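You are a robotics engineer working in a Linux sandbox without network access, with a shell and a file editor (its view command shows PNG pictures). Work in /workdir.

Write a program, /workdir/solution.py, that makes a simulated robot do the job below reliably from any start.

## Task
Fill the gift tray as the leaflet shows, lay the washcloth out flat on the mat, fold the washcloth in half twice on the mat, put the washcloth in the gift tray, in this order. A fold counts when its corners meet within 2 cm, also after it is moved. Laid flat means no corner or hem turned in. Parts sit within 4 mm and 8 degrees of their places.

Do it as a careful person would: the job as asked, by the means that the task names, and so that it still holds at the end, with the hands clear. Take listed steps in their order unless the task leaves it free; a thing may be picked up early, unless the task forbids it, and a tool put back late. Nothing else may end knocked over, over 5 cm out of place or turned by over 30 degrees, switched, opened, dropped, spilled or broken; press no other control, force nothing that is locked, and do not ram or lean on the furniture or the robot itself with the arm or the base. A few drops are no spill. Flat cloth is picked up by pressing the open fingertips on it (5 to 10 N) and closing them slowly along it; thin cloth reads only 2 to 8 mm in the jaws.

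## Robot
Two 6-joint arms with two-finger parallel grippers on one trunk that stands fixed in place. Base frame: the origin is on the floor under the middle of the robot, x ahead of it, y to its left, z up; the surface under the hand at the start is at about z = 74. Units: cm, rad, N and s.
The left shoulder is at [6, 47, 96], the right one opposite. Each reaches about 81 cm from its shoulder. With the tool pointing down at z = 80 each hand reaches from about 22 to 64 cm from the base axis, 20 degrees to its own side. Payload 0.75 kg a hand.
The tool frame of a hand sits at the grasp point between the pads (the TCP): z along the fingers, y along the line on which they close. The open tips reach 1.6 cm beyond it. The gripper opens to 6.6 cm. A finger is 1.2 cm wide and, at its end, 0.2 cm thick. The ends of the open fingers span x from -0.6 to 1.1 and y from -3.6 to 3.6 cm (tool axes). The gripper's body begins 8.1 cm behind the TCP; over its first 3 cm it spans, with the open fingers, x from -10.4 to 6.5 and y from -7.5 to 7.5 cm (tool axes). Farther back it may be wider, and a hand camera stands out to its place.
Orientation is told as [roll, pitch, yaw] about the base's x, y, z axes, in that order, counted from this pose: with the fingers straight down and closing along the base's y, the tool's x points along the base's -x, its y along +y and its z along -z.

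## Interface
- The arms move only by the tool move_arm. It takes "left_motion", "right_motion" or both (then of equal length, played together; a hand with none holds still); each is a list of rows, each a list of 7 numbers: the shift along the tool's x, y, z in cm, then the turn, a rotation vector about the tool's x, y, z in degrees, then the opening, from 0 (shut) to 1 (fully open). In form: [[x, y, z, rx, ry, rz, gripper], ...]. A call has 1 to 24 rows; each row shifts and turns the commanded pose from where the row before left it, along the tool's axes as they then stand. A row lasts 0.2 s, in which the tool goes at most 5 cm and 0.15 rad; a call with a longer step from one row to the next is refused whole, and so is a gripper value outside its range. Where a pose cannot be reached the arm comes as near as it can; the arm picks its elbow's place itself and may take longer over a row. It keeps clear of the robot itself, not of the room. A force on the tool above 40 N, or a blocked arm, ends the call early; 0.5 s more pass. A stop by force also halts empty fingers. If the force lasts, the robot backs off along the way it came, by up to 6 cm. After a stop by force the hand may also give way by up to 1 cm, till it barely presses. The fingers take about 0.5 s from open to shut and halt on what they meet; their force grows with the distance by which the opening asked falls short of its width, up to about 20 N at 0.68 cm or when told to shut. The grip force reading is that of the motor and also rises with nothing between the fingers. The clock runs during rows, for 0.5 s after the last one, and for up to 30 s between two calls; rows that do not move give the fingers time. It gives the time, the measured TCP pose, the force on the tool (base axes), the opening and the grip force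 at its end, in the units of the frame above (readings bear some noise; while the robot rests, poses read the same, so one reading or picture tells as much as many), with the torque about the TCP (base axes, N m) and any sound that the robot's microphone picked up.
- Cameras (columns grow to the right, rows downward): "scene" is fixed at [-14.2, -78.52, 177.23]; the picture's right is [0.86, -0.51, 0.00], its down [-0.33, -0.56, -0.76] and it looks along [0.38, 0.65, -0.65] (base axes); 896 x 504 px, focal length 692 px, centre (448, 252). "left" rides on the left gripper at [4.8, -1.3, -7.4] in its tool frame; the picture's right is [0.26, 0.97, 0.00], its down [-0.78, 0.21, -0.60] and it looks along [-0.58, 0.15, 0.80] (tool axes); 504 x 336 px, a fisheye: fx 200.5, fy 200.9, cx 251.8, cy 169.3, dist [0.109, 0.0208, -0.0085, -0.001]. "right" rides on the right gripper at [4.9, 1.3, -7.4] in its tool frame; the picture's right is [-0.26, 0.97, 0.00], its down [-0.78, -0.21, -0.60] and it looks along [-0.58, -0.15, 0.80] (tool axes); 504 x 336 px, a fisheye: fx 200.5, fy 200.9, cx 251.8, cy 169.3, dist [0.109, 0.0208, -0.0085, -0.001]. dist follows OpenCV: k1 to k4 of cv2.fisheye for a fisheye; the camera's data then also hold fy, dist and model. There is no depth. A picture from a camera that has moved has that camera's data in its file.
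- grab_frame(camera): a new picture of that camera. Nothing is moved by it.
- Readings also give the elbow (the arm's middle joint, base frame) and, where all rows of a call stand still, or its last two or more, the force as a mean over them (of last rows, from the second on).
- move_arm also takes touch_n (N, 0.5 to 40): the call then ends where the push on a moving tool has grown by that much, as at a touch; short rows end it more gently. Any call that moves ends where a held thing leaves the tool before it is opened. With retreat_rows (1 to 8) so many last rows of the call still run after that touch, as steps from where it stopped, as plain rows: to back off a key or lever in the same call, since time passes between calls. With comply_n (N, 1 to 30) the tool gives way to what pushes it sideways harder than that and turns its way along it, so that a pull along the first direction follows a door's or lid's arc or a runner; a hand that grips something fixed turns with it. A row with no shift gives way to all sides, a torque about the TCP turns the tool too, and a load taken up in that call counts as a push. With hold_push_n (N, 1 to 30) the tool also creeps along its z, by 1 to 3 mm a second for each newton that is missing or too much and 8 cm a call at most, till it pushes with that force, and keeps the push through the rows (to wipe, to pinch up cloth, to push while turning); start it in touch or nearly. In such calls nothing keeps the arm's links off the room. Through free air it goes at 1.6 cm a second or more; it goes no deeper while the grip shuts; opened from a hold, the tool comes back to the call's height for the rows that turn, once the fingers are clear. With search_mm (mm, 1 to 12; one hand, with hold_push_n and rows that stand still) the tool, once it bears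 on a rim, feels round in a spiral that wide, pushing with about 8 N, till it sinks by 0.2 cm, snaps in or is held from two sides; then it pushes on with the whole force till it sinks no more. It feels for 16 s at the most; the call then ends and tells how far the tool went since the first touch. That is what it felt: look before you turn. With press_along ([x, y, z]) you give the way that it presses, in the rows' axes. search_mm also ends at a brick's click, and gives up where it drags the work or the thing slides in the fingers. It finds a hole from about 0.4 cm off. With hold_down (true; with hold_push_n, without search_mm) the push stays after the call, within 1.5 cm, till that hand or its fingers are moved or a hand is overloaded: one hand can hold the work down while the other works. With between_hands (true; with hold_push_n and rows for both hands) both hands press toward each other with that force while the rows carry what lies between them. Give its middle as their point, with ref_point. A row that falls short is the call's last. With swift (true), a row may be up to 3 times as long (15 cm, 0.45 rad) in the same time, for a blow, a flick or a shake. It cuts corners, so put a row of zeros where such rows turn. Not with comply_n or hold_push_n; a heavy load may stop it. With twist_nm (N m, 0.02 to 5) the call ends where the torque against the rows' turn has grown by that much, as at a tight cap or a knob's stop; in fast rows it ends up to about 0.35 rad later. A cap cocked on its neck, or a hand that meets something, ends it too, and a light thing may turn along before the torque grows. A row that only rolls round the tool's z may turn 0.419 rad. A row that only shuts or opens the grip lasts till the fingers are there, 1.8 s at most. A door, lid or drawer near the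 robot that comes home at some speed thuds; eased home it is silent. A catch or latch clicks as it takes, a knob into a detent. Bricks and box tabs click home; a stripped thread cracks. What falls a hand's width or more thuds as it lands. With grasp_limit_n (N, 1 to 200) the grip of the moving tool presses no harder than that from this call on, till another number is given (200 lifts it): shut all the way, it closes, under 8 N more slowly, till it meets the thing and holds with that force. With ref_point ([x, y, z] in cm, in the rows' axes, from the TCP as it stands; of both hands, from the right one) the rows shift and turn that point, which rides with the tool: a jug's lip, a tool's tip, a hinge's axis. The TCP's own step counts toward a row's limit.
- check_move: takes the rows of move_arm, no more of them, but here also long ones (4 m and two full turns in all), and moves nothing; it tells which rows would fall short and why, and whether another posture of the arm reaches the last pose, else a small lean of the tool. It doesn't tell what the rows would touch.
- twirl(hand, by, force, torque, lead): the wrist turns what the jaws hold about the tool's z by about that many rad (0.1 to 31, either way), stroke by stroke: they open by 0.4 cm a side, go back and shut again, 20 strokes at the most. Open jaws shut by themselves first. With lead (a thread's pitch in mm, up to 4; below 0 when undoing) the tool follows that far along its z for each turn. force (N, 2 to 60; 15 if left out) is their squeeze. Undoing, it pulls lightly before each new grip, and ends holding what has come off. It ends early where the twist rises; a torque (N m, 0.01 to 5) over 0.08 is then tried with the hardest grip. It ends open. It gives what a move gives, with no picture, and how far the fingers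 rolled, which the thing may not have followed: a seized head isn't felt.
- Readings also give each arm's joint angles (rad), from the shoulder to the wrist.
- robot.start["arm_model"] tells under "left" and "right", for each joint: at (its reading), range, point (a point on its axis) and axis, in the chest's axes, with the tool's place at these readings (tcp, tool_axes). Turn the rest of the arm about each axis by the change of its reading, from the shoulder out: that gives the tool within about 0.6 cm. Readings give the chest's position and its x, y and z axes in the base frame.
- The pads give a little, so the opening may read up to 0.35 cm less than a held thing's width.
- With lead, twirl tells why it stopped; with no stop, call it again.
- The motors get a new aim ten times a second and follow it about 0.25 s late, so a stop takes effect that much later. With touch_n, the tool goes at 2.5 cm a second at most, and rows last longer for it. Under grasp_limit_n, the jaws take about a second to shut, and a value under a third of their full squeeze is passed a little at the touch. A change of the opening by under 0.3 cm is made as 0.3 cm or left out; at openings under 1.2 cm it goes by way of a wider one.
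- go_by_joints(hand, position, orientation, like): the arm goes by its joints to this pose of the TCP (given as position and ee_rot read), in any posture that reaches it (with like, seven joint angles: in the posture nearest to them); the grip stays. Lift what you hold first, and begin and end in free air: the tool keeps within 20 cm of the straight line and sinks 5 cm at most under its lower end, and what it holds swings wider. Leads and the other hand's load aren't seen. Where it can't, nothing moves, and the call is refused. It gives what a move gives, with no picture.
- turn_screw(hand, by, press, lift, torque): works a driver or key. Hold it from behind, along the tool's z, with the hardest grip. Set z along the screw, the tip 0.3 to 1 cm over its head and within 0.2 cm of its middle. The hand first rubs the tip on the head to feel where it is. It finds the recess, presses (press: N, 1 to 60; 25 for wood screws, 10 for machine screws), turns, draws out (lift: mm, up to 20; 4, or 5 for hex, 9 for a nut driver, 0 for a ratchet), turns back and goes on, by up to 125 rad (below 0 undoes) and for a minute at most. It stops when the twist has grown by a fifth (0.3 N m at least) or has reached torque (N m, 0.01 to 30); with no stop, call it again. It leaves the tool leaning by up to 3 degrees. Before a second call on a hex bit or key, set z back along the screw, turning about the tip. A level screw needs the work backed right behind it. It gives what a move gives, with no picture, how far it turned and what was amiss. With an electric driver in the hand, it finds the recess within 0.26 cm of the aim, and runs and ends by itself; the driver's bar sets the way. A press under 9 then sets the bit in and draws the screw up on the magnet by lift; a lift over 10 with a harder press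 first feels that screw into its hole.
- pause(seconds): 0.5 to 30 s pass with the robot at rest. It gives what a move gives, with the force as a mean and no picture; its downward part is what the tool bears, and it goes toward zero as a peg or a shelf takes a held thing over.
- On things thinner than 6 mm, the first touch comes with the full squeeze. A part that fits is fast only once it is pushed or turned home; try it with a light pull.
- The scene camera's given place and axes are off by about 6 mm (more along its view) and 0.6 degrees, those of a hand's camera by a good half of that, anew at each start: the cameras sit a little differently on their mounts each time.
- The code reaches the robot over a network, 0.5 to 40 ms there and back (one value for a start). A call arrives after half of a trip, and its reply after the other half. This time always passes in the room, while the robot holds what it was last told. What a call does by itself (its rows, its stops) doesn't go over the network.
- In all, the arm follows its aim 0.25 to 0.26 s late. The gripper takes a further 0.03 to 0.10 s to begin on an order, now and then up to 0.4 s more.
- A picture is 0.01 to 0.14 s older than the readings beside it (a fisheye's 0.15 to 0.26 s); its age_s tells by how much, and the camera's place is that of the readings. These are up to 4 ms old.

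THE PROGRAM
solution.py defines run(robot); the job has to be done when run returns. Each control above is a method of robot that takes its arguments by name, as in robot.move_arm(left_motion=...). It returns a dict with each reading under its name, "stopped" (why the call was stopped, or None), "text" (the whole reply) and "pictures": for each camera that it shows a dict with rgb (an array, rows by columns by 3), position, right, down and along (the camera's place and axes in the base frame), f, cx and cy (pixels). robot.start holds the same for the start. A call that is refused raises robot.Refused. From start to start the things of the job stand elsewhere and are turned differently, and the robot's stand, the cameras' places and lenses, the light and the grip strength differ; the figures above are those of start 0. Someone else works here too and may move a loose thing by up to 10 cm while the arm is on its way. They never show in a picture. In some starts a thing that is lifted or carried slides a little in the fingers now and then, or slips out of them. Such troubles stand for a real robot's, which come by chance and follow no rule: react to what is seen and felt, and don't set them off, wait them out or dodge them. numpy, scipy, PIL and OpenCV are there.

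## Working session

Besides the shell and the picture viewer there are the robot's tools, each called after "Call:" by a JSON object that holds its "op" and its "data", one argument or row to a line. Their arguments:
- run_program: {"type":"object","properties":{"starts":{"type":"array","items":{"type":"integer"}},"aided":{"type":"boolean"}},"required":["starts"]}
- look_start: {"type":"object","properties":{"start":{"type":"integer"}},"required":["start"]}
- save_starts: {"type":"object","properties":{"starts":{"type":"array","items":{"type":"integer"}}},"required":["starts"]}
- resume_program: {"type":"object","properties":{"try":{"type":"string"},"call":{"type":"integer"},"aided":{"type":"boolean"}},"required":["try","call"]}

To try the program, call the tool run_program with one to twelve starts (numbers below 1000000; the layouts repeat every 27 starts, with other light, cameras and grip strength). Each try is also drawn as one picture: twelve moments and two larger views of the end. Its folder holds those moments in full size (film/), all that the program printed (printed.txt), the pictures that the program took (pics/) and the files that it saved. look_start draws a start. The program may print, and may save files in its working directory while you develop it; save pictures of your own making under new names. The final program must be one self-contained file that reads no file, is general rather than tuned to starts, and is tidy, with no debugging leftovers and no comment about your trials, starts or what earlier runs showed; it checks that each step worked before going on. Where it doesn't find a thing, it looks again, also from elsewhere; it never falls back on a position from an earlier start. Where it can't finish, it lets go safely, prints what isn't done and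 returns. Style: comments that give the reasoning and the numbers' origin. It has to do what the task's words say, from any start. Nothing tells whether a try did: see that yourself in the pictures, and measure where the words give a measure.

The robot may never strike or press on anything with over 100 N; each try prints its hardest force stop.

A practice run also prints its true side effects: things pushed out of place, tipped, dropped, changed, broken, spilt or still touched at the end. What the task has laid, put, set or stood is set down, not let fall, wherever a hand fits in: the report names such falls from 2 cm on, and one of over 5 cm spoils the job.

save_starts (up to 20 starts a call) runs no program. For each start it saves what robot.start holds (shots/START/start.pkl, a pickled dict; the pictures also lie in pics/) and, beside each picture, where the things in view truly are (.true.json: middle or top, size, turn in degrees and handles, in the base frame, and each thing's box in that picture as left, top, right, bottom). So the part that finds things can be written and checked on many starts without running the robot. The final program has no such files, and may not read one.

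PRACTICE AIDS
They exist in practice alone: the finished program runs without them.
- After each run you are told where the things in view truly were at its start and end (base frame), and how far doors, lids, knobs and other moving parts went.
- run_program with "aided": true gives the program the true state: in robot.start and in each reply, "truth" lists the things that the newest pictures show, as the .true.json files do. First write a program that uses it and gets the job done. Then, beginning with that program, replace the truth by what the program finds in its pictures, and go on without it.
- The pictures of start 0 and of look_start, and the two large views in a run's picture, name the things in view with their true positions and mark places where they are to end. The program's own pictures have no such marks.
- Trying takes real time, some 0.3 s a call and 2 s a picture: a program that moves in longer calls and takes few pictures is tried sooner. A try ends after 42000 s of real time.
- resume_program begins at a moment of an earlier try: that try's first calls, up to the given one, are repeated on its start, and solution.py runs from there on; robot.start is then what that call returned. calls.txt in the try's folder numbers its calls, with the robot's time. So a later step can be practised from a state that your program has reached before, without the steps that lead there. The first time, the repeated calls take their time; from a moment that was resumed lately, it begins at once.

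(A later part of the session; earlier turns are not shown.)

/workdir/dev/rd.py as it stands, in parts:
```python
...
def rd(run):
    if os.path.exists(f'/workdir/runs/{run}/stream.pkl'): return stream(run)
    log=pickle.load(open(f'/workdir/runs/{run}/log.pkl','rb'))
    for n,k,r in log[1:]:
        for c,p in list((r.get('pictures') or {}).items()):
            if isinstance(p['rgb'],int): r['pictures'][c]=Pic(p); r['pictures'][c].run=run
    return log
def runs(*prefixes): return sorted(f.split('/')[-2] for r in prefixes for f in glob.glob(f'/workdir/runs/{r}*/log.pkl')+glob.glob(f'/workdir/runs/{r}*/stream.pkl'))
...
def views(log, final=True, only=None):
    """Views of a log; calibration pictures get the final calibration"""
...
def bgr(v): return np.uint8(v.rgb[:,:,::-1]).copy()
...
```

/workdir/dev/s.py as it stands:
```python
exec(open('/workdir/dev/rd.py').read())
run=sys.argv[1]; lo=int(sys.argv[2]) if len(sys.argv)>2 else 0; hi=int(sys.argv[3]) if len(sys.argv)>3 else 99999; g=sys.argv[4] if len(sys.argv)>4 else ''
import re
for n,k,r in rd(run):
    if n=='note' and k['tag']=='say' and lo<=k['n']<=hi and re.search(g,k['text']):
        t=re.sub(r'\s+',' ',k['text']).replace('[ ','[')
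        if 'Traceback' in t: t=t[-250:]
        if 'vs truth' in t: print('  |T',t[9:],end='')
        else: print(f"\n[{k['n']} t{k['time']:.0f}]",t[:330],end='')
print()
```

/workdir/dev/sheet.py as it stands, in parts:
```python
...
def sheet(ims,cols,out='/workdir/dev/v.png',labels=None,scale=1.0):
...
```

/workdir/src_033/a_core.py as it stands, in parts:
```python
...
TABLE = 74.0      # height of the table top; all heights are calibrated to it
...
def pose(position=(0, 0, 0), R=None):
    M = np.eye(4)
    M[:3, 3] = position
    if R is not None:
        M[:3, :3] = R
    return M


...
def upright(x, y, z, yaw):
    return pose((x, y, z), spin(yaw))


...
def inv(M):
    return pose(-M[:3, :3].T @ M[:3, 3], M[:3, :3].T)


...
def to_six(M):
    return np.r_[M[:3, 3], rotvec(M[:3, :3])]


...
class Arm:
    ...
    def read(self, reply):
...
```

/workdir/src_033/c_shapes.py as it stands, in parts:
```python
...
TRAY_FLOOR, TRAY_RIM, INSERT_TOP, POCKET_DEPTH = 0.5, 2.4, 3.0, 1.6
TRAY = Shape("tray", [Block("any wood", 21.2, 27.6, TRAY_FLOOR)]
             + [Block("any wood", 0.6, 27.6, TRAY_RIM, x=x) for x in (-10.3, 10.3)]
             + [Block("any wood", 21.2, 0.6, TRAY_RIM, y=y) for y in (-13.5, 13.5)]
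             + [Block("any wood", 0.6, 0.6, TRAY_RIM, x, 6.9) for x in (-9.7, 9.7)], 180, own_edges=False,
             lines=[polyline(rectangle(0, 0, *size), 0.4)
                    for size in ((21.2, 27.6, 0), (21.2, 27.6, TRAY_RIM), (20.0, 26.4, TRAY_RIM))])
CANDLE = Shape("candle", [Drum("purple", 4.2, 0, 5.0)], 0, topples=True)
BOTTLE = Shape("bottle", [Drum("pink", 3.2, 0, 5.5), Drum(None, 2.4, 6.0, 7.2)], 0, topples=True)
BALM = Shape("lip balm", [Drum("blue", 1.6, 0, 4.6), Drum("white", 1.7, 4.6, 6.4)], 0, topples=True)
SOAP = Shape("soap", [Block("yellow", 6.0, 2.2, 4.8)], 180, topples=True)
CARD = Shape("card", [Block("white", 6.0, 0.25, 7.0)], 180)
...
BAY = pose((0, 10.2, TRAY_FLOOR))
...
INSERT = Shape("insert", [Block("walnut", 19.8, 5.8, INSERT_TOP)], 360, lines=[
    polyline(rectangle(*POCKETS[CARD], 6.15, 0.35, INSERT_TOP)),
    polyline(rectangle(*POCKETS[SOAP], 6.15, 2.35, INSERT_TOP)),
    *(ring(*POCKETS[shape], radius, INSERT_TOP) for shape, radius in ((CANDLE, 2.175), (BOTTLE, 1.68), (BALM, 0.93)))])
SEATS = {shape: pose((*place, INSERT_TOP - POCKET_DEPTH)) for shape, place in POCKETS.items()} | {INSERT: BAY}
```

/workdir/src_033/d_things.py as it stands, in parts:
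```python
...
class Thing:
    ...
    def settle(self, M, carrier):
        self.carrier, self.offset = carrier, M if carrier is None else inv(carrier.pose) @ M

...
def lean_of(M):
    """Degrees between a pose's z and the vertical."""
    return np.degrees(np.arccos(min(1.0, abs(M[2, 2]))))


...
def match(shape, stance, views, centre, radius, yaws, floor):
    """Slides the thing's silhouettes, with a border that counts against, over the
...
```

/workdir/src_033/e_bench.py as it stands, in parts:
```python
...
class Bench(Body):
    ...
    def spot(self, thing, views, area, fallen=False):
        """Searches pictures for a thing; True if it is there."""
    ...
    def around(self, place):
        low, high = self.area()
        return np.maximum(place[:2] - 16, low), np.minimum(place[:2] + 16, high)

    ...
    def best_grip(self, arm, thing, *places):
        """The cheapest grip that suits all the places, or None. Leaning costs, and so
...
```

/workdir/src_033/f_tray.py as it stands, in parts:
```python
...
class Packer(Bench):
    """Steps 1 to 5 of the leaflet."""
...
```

```bash
cd /workdir; cat > dev/t_d1.py <<'E'
exec(open('/workdir/dev/rd.py').read())
import re,collections
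S=collections.defaultdict(list); F=collections.defaultdict(list); Z=[]
for run in runs('032','033'):
    done=False; last=None
    for n,k,r in rd(run):
        if n=='note' and k['tag']=='say':
            t=k['text']
            if t.startswith('DONE fill_tray'): break
            if t.startswith('sweep'): last=t
            m=re.match(r'seated (.*?) \[(.*)\] (.*)',t)
            if m:
                S[m[1]].append(float(m[3])); v=np.array(re.findall(r'-?\d+\.?\d*',last),float); F[m[1]].append(v[5])
for k in S: print(k,sorted(S[k])); print('   foot',sorted(F[k].__iter__(),reverse=True)[:8] and np.round(sorted(F[k],reverse=True)[:8],2))
E
python3 dev/t_d1.py; cat src/d_things.py
```

```text
insert [0.76, 0.79, 0.81, 0.81, 0.84, 0.84, 0.84, 0.85, 0.85, 0.85, 0.86, 0.87, 0.89, 0.91, 0.91, 0.92, 0.92, 0.93, 0.94, 0.94, 0.94]
   foot [-1.45 -1.45 -1.78 -1.78 -1.83 -1.85 -1.86 -1.87]
card [0.48, 0.59, 0.59, 0.59, 0.6, 0.63, 0.63, 0.63, 0.63, 0.64, 0.65, 0.68, 0.7, 0.74, 0.76, 0.85]
   foot [-1.5  -1.55 -1.58 -1.6  -1.6  -1.61 -1.61 -1.64]
soap [0.58, 0.59, 0.6, 0.62, 0.63, 0.66, 0.68, 0.75, 0.77, 0.79, 0.8, 0.84, 0.86, 0.87, 0.9, 0.91]
   foot [-1.4  -1.62 -1.77 -1.8  -1.82 -1.82 -1.83 -1.83]
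candle [0.77, 0.8, 0.81, 0.83, 0.83, 0.83, 0.84, 0.84, 0.87, 0.87, 0.87, 0.88, 0.88, 0.88, 0.9, 0.9]
   foot [-1.6  -1.69 -1.73 -1.73 -1.74 -1.74 -1.74 -1.75]
bottle [0.69, 0.7, 0.71, 0.72, 0.73, 0.73, 0.74, 0.74, 0.74, 0.74, 0.75, 0.75, 0.75, 0.75, 0.76, 0.77]
   foot [-0.72 -1.68 -1.69 -1.7  -1.7  -1.7  -1.72 -1.72]
lip balm [0.09, 0.29, 0.38, 0.48, 0.78, 0.78, 0.8, 0.81, 0.82, 0.84, 0.84, 0.84, 0.85, 0.86, 0.86, 0.87, 0.87, 0.88, 0.91, 0.92]
   foot [-1.13 -1.23 -1.39 -1.39 -1.43 -1.43 -1.48 -1.48]


# ---------------------------------------------------------------------------
# Finding things: their colours give a rough pose, their edges the exact one
# ---------------------------------------------------------------------------

class Thing:
    """A shape and its pose, which rides with its carrier: a thing, a hand or None."""

    def __init__(self, shape):
        self.shape, self.name = shape, shape.name
        self.carrier = self.offset = None
        self.origin = self.held_width = None   # where it was taken from, and what the jaws then read
        self.seated, self.missed, self.sweeps = False, False, 0

    def settle(self, M, carrier):
        self.carrier, self.offset = carrier, M if carrier is None else inv(carrier.pose) @ M

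    def rides_on(self, carrier):
        return self.carrier is carrier or (isinstance(self.carrier, Thing) and self.carrier.rides_on(carrier))

    @property
    def pose(self):
        return self.offset if self.carrier is None else self.carrier.pose @ self.offset

    @property
    def middle(self):
        return apply(self.pose, self.shape.middle)

    @property
    def points(self):
        return apply(self.pose, self.shape.points)


def lean_of(M):
    """Degrees between a pose's z and the vertical."""
    return np.degrees(np.arccos(min(1.0, abs(M[2, 2]))))


def level_grid(low, high, step, z):
    xs, ys = (np.arange(a, b + step / 2, step) for a, b in zip(low, high))
    return np.stack([*np.meshgrid(xs, ys, indexing="ij"), np.full((len(xs), len(ys)), z)], -1)


def votes(view, colour):
    """For a colour 1, for the bare ground -1, and less against for what may hide it."""
    ground = view.mask("table") | view.mask("mat")
    return np.select([view.mask(colour), ground, view.clear], [1.0, -1.0, -0.4], 0.0)


def candidates(shape, views, area):
    """The likeliest places in an area: spots of the thing's colour and size."""
    found = []
    # From straight above, the lip balm shows nothing but its cap.
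    for part in shape.parts if shape is BALM else shape.parts[:1]:
        grid = level_grid(*area, 0.5, TABLE + part.points[:, 2].mean())
        seen = sum(view.at(view.clear, grid) for view in views)
        plan = sum(view.at(view.mask(part.colour), grid) for view in views) / (seen + 0.5)
        sigma = np.sqrt(shape.size[0] * shape.size[1]) / 3 / 0.5
        blurred = [cv2.GaussianBlur(plan, (0, 0), k * sigma, borderType=cv2.BORDER_CONSTANT) for k in (1, 2.5)]
        score = blurred[0] - blurred[1]
        peaks = (score == cv2.dilate(score, disc(6))) & (score > max(0.01, 0.4 * score.max()))
        found += list(grid[peaks][np.argsort(-score[peaks])[:3]])
    return found


def match(shape, stance, views, centre, radius, yaws, floor):
    """Slides the thing's silhouettes, with a border that counts against, over the
    views' votes. Returns the best agreement (1 at most) and its pose."""
    step = np.clip(shape.size.max() / 40, 0.15, 0.3)
    level = floor + apply(stance, shape.middle)[2]
    half = int((norm(shape.size[:2]) / 2 + shape.size[2] + 1) / step)
    slack = int(radius / step)
    grid = level_grid(centre[:2] - (half + slack) * step, centre[:2] + (half + slack) * step, step, level)
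    colours = {part.colour for part in shape.parts} - {None}
    plans = {(view, colour): view.at(votes(view, colour), grid) for view in views for colour in colours}
    best = (-np.inf, None)
    for yaw in yaws:
        M = upright(*centre[:2], floor, yaw) @ stance
        agreement = weight = 0.0
        for (view, colour), plan in plans.items():
            own, other = np.zeros((2, 2 * half + 1, 2 * half + 1), np.uint8)
            for part in shape.parts:
                rays = apply(M, part.corners) - view.eye
                cast = view.eye + rays * ((level - view.eye[2]) / np.minimum(rays[:, 2:], -1.0))
                cells = np.int32(16 * ((cast[:, :2] - centre[:2]) / step + half)[:, ::-1])
                cv2.fillConvexPoly(own if part.colour == colour else other, cv2.convexHull(cells), 1, shift=4)
            template = (2 * np.float32(own) - cv2.dilate(own, disc(4))) * (1 - other)
            agreement = agreement + cv2.matchTemplate(plan, template, cv2.TM_CCORR)
            weight = weight + cv2.matchTemplate(np.float32(plan != 0), np.abs(template), cv2.TM_CCORR)
        # Half a silhouette is added, so that a glimpse cannot score high.
        score = agreement / (weight + 0.5 * np.abs(template).sum() + 1)
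        cell = np.unravel_index(score.argmax(), score.shape)
        if score[cell] > best[0]:
            best = (score[cell], shifted(M, np.r_[(np.array(cell) - slack) * step, 0]))
    return best


def visible_edges(shape, M, view, others):
    """The edges that no part of the thing itself, or of another, hides from a view."""
    edges = shape.edges(apply(inv(M), view.eye))
    points = apply(M, edges[:, :3])
    shown = view.at(view.clear, points) > 0.5
    for other, place in [(shape, M)] + [(thing.shape, thing.pose) for thing in others]:
        eye = apply(inv(place), view.eye)
        rays = apply(inv(place), points) - eye
        for part in other.parts:
            # Its own parts are shrunk, or they would hide their edges; others grow by their error.
            margin = -0.03 if other is shape else 0.08
            shown &= entry(eye, rays, part.solid + [0, 0, 0, margin]) > 1
    return edges[shown]


# How far a pose may be from the guess (cm and rad): resting on a support, in level
# axes, and held in the jaws, in the tool's axes, where it can slide and swivel.
RESTING = (1.0, 1.0, 0.2, 0.01, 0.01, 0.1)
HELD = (0.5, 0.1, 0.5, 0.015, 0.1, 0.02)
ASKEW = (0.7, 0.7, 0.4, 0.1, 0.1, 0.05)   # with one side on the rim of its seat
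PROPPED = (1.0, 1.0, 1.0, 0.15, 0.15, 0.1)   # anyhow on other things


def fit_shape(shape, guess, views, others, reach=5.0, spread=RESTING, axes=None):
    """Fits a shape to the edges in views, from up to `reach` pixels away. Returns
    its pose, the share of its edge points that agree and their number."""
    frame = pose(apply(guess, shape.middle)) if axes is None else axes
    in_frame, change = inv(frame) @ guess, np.eye(4)
    for reach in np.geomspace(reach, 1.5, 4):
        M, sightings, total = frame @ change @ in_frame, [], 0
        for view in views:
            edges = visible_edges(shape, M, view, others)
            points, pixels, normals = find_edges(view, M, edges, view.smooth, reach, least=7.0)
            sightings.append((view, frame, apply(in_frame, points), pixels, normals))
            total += len(edges)
        change, miss, _ = fit_edges(sightings, change, np.eye(4), spread, reach / 3)
    agreeing = (np.abs(miss) < 0.8).sum()
    return frame @ change @ in_frame, agreeing / (total + 10), agreeing


def facing(view, point, within=60.0):
    return norm(point - view.eye) < within and view.at(view.lens, np.array([point]))[0] > 0.5


def nearest_views(views, point):
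    return sorted((view for view in views if facing(view, point)), key=lambda view: norm(view.eye - point))[:4]


def askew_fits(shape, seat, views, others):
    """Scored poses of a part that hangs in its seat, with one side on the rim."""
    fits = []
    for way, rise in itertools.product(range(0, 360, 90 if shape.period else 60), (0.45, 0.8)):
        half = min(np.abs(heading(way)) @ shape.size, shape.size[:2].max()) / 2
        guess = seat @ pose(UP * (POCKET_DEPTH - rise), rot(heading(way + 90) * min(0.45, rise / half)))
        M, share, _ = fit_shape(shape, guess, views, others, 9.0, ASKEW)
        agreement, _ = match(shape, pose(R=M[:3, :3]), views, M[:3, 3], 0.3, [0], M[2, 3])
        fits.append((agreement + share - 0.1, M))   # in doubt, a part stands straight
    return fits


def propped_fits(shape, rough, views, others):
    """Scored poses of a thing that has fallen onto others, and lies higher and aslant."""
    fits, middle = [], pose(apply(rough, shape.middle))
    slants = [np.zeros(3)] + [0.2 * heading(yaw_of(rough) + turn) for turn in range(0, 360, 90)]
    for lift, slant in itertools.product((1.0, 3.0, 5.0), slants):
        stance = middle @ pose(UP * lift, rot(slant)) @ inv(middle) @ rough
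        _, M = match(shape, pose(R=stance[:3, :3]), views, stance[:3, 3], 3.0, [0], stance[2, 3])
        M, share, _ = fit_shape(shape, M, views, others, 9.0, PROPPED)
        agreement, _ = match(shape, pose(R=M[:3, :3]), views, M[:3, 3], 0.3, [0], M[2, 3])
        fits.append((agreement + share - 0.07, M))
    return fits


def search(shape, views, others, area, floors=(TABLE + 0.25,), last=None, seat=None, fallen=False):
    """The pose of a shape somewhere in an area (lowest and highest x, y), or None. Its
    last known pose, if it stood upright, is always among those tried, and so is its seat."""
    hits, fits = [], []
    if seat is not None and nearest_views(views, seat[:3, 3]):
        fits = askew_fits(shape, seat, nearest_views(views, seat[:3, 3]), others)
    if last is not None and lean_of(last) < 10 and nearest_views(views, last[:3, 3]):
        level = upright(*last[:2, 3], min(floors, key=lambda floor: abs(floor - last[2, 3])), yaw_of(last))
        hits.append((1.0, level, np.eye(4), shape.period, nearest_views(views, last[:3, 3])))
    for centre in candidates(shape, views, area):
        near = nearest_views(views, centre)
        for stance, floor in itertools.product(shape.stances if near else [], floors):
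            turns = 180 if shape.period else 360 * (abs(stance[2, 2]) < 0.9)
            agreement, M = match(shape, stance, near, centre, 2 + shape.size.max() / 4, range(0, max(turns, 1), 15), floor)
            hits.append((agreement, M @ inv(stance), stance, turns, near))
            if shape is TRAY:   # nearly square, so a quarter turn may score better by chance
                hits.append((agreement, M @ upright(0, 0, 0, 90), stance, turns, near))
    for _, base, stance, turns, near in sorted(hits, key=lambda hit: -hit[0])[:5]:
        yaws = yaw_of(base) + (np.arange(-9, 10, 1.5) if turns else np.zeros(1))
        agreement, rough = match(shape, stance, near, base[:3, 3], 1.5, yaws, base[2, 3])
        # A silhouette may be the same after half a turn; inner edges tell which is right.
        for turn in range(0, max(shape.period, 1), 180) if agreement > 0.15 else []:
            M, share, _ = fit_shape(shape, rough @ upright(0, 0, 0, turn), near, others)
            fits.append((agreement + share, M))
    # True poses score 0.3 to 0.65 by colour and 0.6 to 0.95 by edges.
    score, M = max(fits, key=lambda fit: fit[0], default=(0, None))
    if fallen and M is not None and score < 1.3:
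        for turn in range(0, max(shape.period, 1), 180):
            fits += propped_fits(shape, M @ upright(0, 0, 0, turn), nearest_views(views, M[:3, 3]) or views, others)
        score, M = max(fits, key=lambda fit: fit[0])
    return M if score > 0.8 else None
```

```bash
cd /workdir; cat > dev/t_d2.py <<'E'
exec(open('/workdir/dev/rd.py').read())
log=rd('033_start519'); vs=views(log,only=set(range(255,280)))
print([v.n for v in vs])
sheet([bgr(v) for v in vs],3)
E
python3 dev/t_d2.py; cat dev/sheet.py
```

```text
[257, 269, 272, 275, 278]
import sys,cv2,numpy as np,os
def sheet(ims,cols,out='/workdir/dev/v.png',labels=None,scale=1.0):
    ims=[cv2.imread(i) if isinstance(i,str) else np.ascontiguousarray(i) for i in ims]
    if scale!=1: ims=[cv2.resize(i,None,fx=scale,fy=scale,interpolation=cv2.INTER_CUBIC if scale>1 else cv2.INTER_AREA) for i in ims]
    h=max(i.shape[0] for i in ims); w=max(i.shape[1] for i in ims)
    rows=-(-len(ims)//cols); S=np.zeros((rows*h,cols*w,3),np.uint8)
    for k,i in enumerate(ims):
        y,x=k//cols*h,k%cols*w; S[y:y+i.shape[0],x:x+i.shape[1]]=i
        if labels: cv2.putText(S,str(labels[k]),(x+3,y+14),0,0.5,(0,255,255),1)
    cv2.imwrite(out,S)
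if __name__=='__main__':
    cols=int(sys.argv[1]); sc=float(sys.argv[2]); f=sys.argv[3:]
    sheet(f,cols,labels=[os.path.basename(x)[:-4] for x in f],scale=sc)
```

View /workdir/dev/v.png

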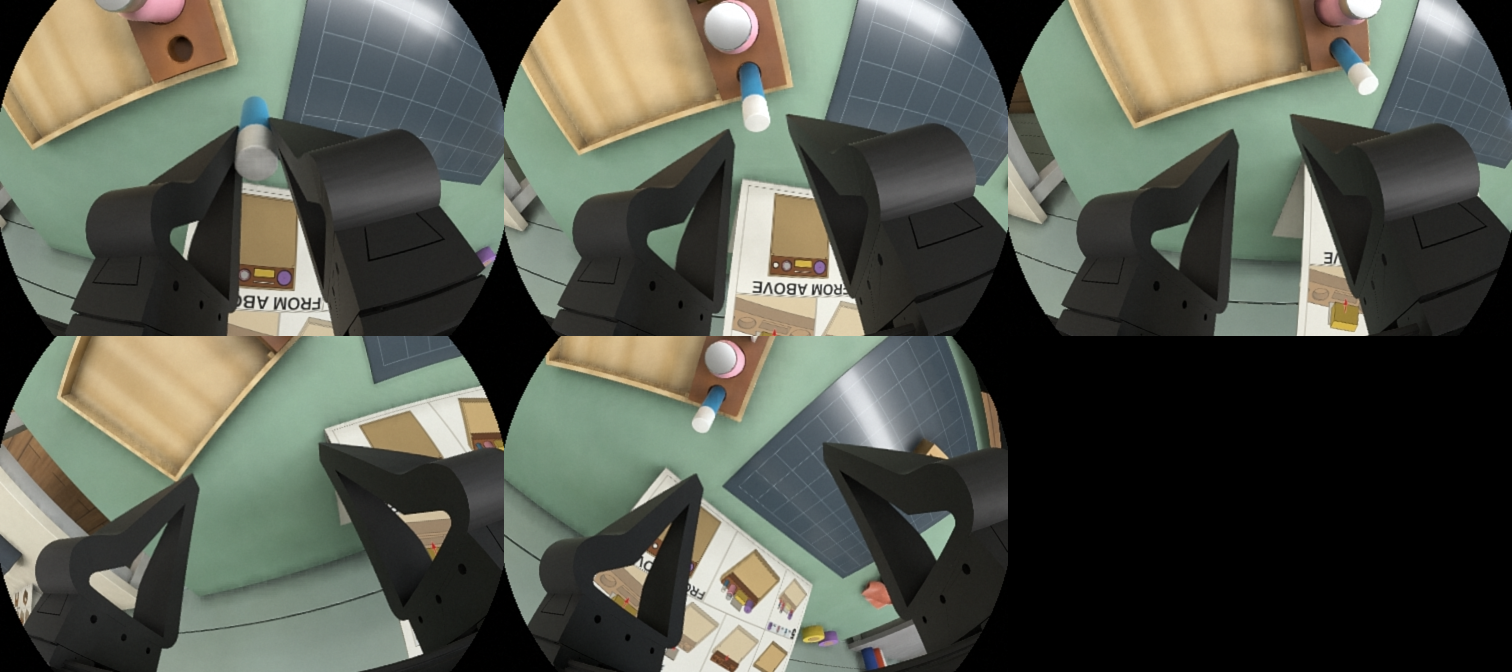

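```bash
cd /workdir; cat > dev/t_d3.py <<'E'
exec(open('/workdir/dev/rd.py').read())
def say(*a): print('  ',*a)
log=rd('033_start519'); vs={v.n:v for v in views(log,only=set(range(255,280))|set(range(543,562)))}
notes={k['n']:k for n,k,r in log if n=='note' and k['tag']=='view'}
print(list(vs))
class R: start=log[0][2]; Refused=Exception
for ns in ((269,272),(275,278),(545,548),(551,554),(557,560)):
    if not all(n in vs for n in ns): continue
    w=Packer(R()); w.mat=[k for n,k,r in log if n=='note' and k['tag']=='cal'][0]['mat']
    P=notes[ns[1]]['things']; T=w.things
    T[TRAY].settle(P[TRAY.name],None); T[INSERT].settle(P[INSERT.name],T[TRAY]); T[INSERT].seated=True
    for s in (CARD,SOAP,CANDLE,BOTTLE,BALM): T[s].settle(P[s.name],T[INSERT])
    T[BALM].settle(T[INSERT].pose@SEATS[BALM],T[INSERT])
    V=[vs[n] for n in ns]; t=time.time()
    print(ns,'insert',T[INSERT].pose[:3,3])
    ok=w.spot(T[BALM],V,w.around(T[BALM].middle),True)
    M=T[BALM].pose; print(ok,'middle',T[BALM].middle,'lean',lean_of(M).round(),'rel',to_six(inv(T[INSERT].pose@SEATS[BALM])@M)*[1,1,1,57,57,57],T[BALM].carrier and T[BALM].carrier.name,round(time.time()-t,1))
    goal=T[TRAY].pose@BAY@SEATS[BALM]
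    for turn in (0,90,45,-45,20,-20):
        g=w.best_grip(w.right,T[BALM],M@upright(0,0,0,turn),goal); print('   grip',turn,g and round(g.cost,2),end='')
    print()
E
python3 dev/t_d3.py; for s in $(ls runs | grep -E '^032'); do python3 dev/s.py $s 0 2000 'seated lip' | head -4 | tr '\n' ' ' | cut -c1-260; echo " <- $s"; done
```

```text
[257, 269, 272, 275, 278, 545, 548, 551, 554, 557, 560]
(269, 272) insert [ 41.08 -31.18  74.88]
True middle [ 48.3  -28.33  79.77] lean 23.0 rel [-1.73 -0.1   0.53 -0.92 22.65  1.69] insert 4.5
   grip 0 1.28   grip 90 None   grip 45 2.36   grip -45 1.82   grip 20 1.4   grip -20 1.43
(275, 278) insert [ 40.45 -31.55  74.59]
True middle [ 48.18 -28.34  80.08] lean 22.0 rel [-1.1   0.07  1.13 -0.44 22.29  1.68] insert 3.1
   grip 0 1.24   grip 90 2.4   grip 45 1.65   grip -45 1.66   grip 20 1.38   grip -20 1.38
(545, 548) insert [ 39.94 -32.01  74.59]
True middle [ 48.37 -28.43  80.04] lean 22.0 rel [-0.31  0.01  1.09 -1.5  22.26  0.33] insert 6.2
   grip 0 1.25   grip 90 2.4   grip 45 1.59   grip -45 1.76   grip 20 1.35   grip -20 1.42
(551, 554) insert [ 40.01 -31.88  74.47]
True middle [ 48.14 -28.66  80.3 ] lean 23.0 rel [-0.74 -0.22  1.48 -1.31 22.48  0.82] insert 6.1
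   grip 0 1.27   grip 90 2.42   grip 45 1.6   grip -45 1.75   grip 20 1.37   grip -20 1.43
(557, 560) insert [ 40.02 -31.85  74.37]
True middle [ 48.38 -28.32  80.21] lean 18.0 rel [-0.17 -0.04  1.39 -1.68 17.95  0.29] insert 3.9
   grip 0 1.0   grip 90 1.97   grip 45 1.3   grip -45 1.48   grip 20 1.04   grip -20 1.04
 [313 t410] seated lip balm [-0.06 -0.08 -0.17 -0.2 -0.4 5.59] 0.78 [716 t1007] seated lip balm [0. 0. 0. 0. 0. 0.] 0.0 [722 t1015] seated lip balm [0. 0. 0. 0. 0. 0.] 0.0 
 <- 032_start489
 [273 t344] seated lip balm [0.05 -0. -0.03 -0.01 -0.02 -0. ] 0.87 [537 t738] seated lip balm [0.07 -0.04 -0.21 -0.53 0.59 0.01] 0.81 
 <- 032_start492
 [266 t337] seated lip balm [0.07 -0.04 -0.28 0.1 0.34 -3.64] 0.78 [741 t1034] seated lip balm [0.03 0.01 -0.15 -0.34 0.35 -0.03] 0.76 
 <- 032_start497
 [364 t468] seated lip balm [-0.25 0.26 -0.02 0.1 0.06 0. ] 0.09 [370 t475] seated lip balm [-0.07 -0.33 0.02 -1.67 -0.04 -0. ] 0.38 
 <- 032_start500
 
 <- 032_start505
 
 <- 032_start507
 [545 t888] seated lip balm [-0.15 0.11 -0.21 -0.31 -0.39 -0.02] 0.85 [824 t1306] seated lip balm [0.06 0.22 -0.2 0.61 0.12 0.06] 0.78 
 <- 032_start509
 [366 t492] seated lip balm [0.12 0.09 -0.09 -0.21 0.11 0.08] 0.84 
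 <- 032_start510
 [267 t352] seated lip balm [-0.27 0.06 -0.1 -0.35 -0.33 0.02] 0.91 [506 t702] seated lip balm [0.09 -0.58 -0.28 0.19 0.31 0.06] 0.75 [512 t710] seated lip balm [0.14 -0.32 -0.01 2.14 -0.89 0.03] 0.61 
 <- 032_start511
```

```bash
cd /workdir; cat > dev/t_d4.py <<'E'
exec(open('/workdir/dev/rd.py').read())
import re,collections
rows=collections.defaultdict(list)
for run in runs('032','033'):
    last=None; z=None; lastview=None
    for n,k,r in rd(run):
        if n!='note': continue
        if k['tag']=='view' and last is not None and z is None: z=k['things'][INSERT.name][2,3]
        if k['tag']=='say':
            t=k['text']
            if t.startswith('DONE fill_tray'): break
            if t.startswith('sweep'): last=t; z=None
            m=re.match(r'seated (.*?) \[(.*)\] (.*)',t)
            if m and last:
                v=np.array(re.findall(r'-?\d+\.?\d*',last),float); rows[m[1]].append((z,v[5],v[-1],float(m[3]),run[-3:])); last=None
for k,a in rows.items():
    if k=='insert': continue
    b=np.array([r[:4] for r in a]); good=b[:,1]<-1.3
    print(k,'z',b[:,0].mean().round(2),b[:,0].std().round(2),'foot sd',b[good,1].std().round(2),'abs foot',(b[good,0]+b[good,1]).mean().round(2),(b[good,0]+b[good,1]).std().round(2),'slope',np.polyfit(b[good,0],b[good,1],1)[0].round(2))
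    if k=='lip balm': print([(round(r[0],2),r[1],r[2],r[3],r[4]) for r in a])
print(TABLE,TRAY_FLOOR,BAY[:3,3],INSERT_TOP,POCKET_DEPTH)
E
python3 dev/t_d4.py | sed 's/np.float64//g'; python3 dev/s.py 033_start513 440 470 '.' | cut -c1-200; for s in 513 515 516 519 521 523 527 532 534; do echo -n "== $s"; python3 dev/s.py 033_start$s 0 900 'odds' | tr '\n' ' '; echo; done; python3 dev/s.py 033_start527 400 600 'guess|stage|size' | cut -c1-220
```

```text
card z 74.48 0.06 foot sd 0.06 abs foot 72.84 0.09 slope 0.05
soap z 74.55 0.09 foot sd 0.15 abs foot 72.73 0.18 slope 0.22
candle z 74.48 0.05 foot sd 0.06 abs foot 72.72 0.04 slope -0.86
bottle z 74.53 0.12 foot sd 0.07 abs foot 72.78 0.08 slope -0.44
lip balm z 74.55 0.13 foot sd 0.15 abs foot 72.93 0.18 slope -0.28
[((74.48), (-1.72), (15.5), 0.78, '489'), ((74.47), (-1.56), (6.6), 0.87, '492'), ((74.53), (-1.73), (4.4), 0.78, '497'), ((74.44), (-1.43), (7.7), 0.09, '500'), ((74.84), (-1.99), (5.9), 0.85, '509'), ((74.7), (-1.75), (4.9), 0.84, '510'), ((74.41), (-1.62), (16.1), 0.91, '511'), ((74.48), (-1.54), (17.7), 0.86, '513'), ((74.52), (-1.48), (9.1), 0.86, '515'), ((74.49), (-1.6), (19.1), 0.8, '516'), ((74.88), (-1.39), (9.6), 0.29, '519'), ((74.51), (-1.13), (15.5), 0.84, '521'), ((74.46), (-1.53), (7.6), 0.81, '523'), ((74.59), (-1.23), (15.5), 0.84, '527'), ((74.48), (-1.65), (7.7), 0.92, '532'), ((74.5), (-1.69), (5.6), 0.88, '534')]
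74.0 0.5 [ 0.  10.2  0.5] 3.0 1.6

[443 t628] guess (2, 5, [[-0.6, -0.7, 0.5], [-0.0, -0.5, 1.0], [-0.5, -0.1, 2.1], [-1.4, -0.8, 2.7]]) misfit 82.0
[443 t628] odds 0.52
[443 t628] LOST the washcloth's corners are only 52% likely to meet
[447 t636] pair 0.0
[447 t636] one hand right [26.46 -6.29] 0.67
[451 t643] tip moved [0.24 -0.79] [121. 104.]
[455 t653] pinch right [29.85 -3.87 75.2 ] 0.72
[456 t654] STOP stopped in row 5 (right hand): the held thing left the tool; the commanded pose is now the
[456 t654] LOST a hand was stopped on its way
[462 t662] flat? [14.86 15.4 14.68 15.38] 0.63 225 [26. -6.66 41.4 -6.86 40.83 7.8 25.45 8.2 ]
[462 t662] pair 0.48 [26.07 7.99] sq 0.78 cost 0.00 [40.22 -6.68] sq 0.24 cost 0.12
[465 t668] tip moved [0.16 0.26] [102. 86.]
[469 t673] pinch left [26.54 7.85 74.45] 0.51
== 513 [403 t566] odds 0.665 [443 t628] odds 0.52 [565 t813] odds 0.7 [605 t874] odds 0.89 [646 t935] odds 0.935 
== 515 [453 t628] odds 0.03 [564 t791] odds 0.7 [603 t849] odds 0.875 [648 t927] odds 0.785 
== 516 [501 t682] odds 0.415 [540 t742] odds 0.68 [583 t808] odds 0.6 
== 519 [461 t637] odds 0.445 [501 t702] odds 0.915 [542 t768] odds 0.955 
== 521 [412 t544] odds 0.705 [452 t602] odds 0.97 [496 t674] odds 0.955 
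== 523 [502 t703] odds 0.29 [542 t761] odds 0.695 [598 t851] odds 0.77 
== 527 [505 t701] odds 0.325 [544 t761] odds 0.765 [582 t823] odds 0.825 
== 532 [514 t743] odds 0.38 [550 t803] odds 0.8 [592 t870] odds 0.895 
== 534 [436 t578] odds 0.32 [475 t638] odds 0.345 [599 t819] odds 0.555 [638 t876] odds 0.74 [682 t952] odds 0.825 

[462 t634] stage pressed l [28.73 11.61 74.36] w3.4 r [29.08 -13.47 74.39] w3.43
[464 t637] stage lifted l [29.76 11.7 78.62] w0.24 r [30.11 -13.41 78.64] w0.27
[483 t662] size [30.25 15.46] 448 88.0
[505 t701] guess (1, 3, [[-0.7, -0.1, 0.6], [-0.0, -0.5, 0.6]]) (0, 3, [[-0.0, -1.7, 0.8], [-0.9, 0.0, 2.3]]) misfit 37.0
[508 t706] stage before r [27.46 -15.21 86.11] w4.56 start [26.16 -16.64 74.2 ] d [0.04 1. 0. ] h [1. -0.04 -0. ]
[511 t710] stage pressed r [33.45 -15.91 74.71] w4.62
[513 t712] stage lifted r [33.34 -14.82 78.66] w0.57
[515 t713] stage goal r [33.35 -14.81 78.68] w0.57 goal [26.77 11.28 74.2 ]
[518 t722] stage down r [34.56 7.79 76.92] w0.54
[520 t725] stage released r [34.48 8.88 87.64] w3.46
[524 t730] size [15.74 15.84] 229 89.0
[544 t761] guess (2, 5, [[-0.9, -0.0, 0.3], [-0.2, -0.6, 0.8], [-0.3, -0.4, 1.3], [-1.3, -1.0, 3.0]]) misfit 46.0
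[549 t771] stage cbefore
[556 t780] stage cshut r [29.79 8.16 75.14] w1.27
[557 t783] stage chang r [39.3 7.35 89.07] w1.11
[562 t797] stage claid r [43.42 -46.41 76.47] w1.05
[567 t802] stage cdone
[579 t818] size [15.72 16.41] 232 -83.0
[582 t823] guess (3, 1, [[-1.3, -0.3, 0.3], [-0.3, -0.7, 0.8], [-0.2, -0.1, 1.5], [-1.4, -0.5, 2.8]]) misfit 46.0
```

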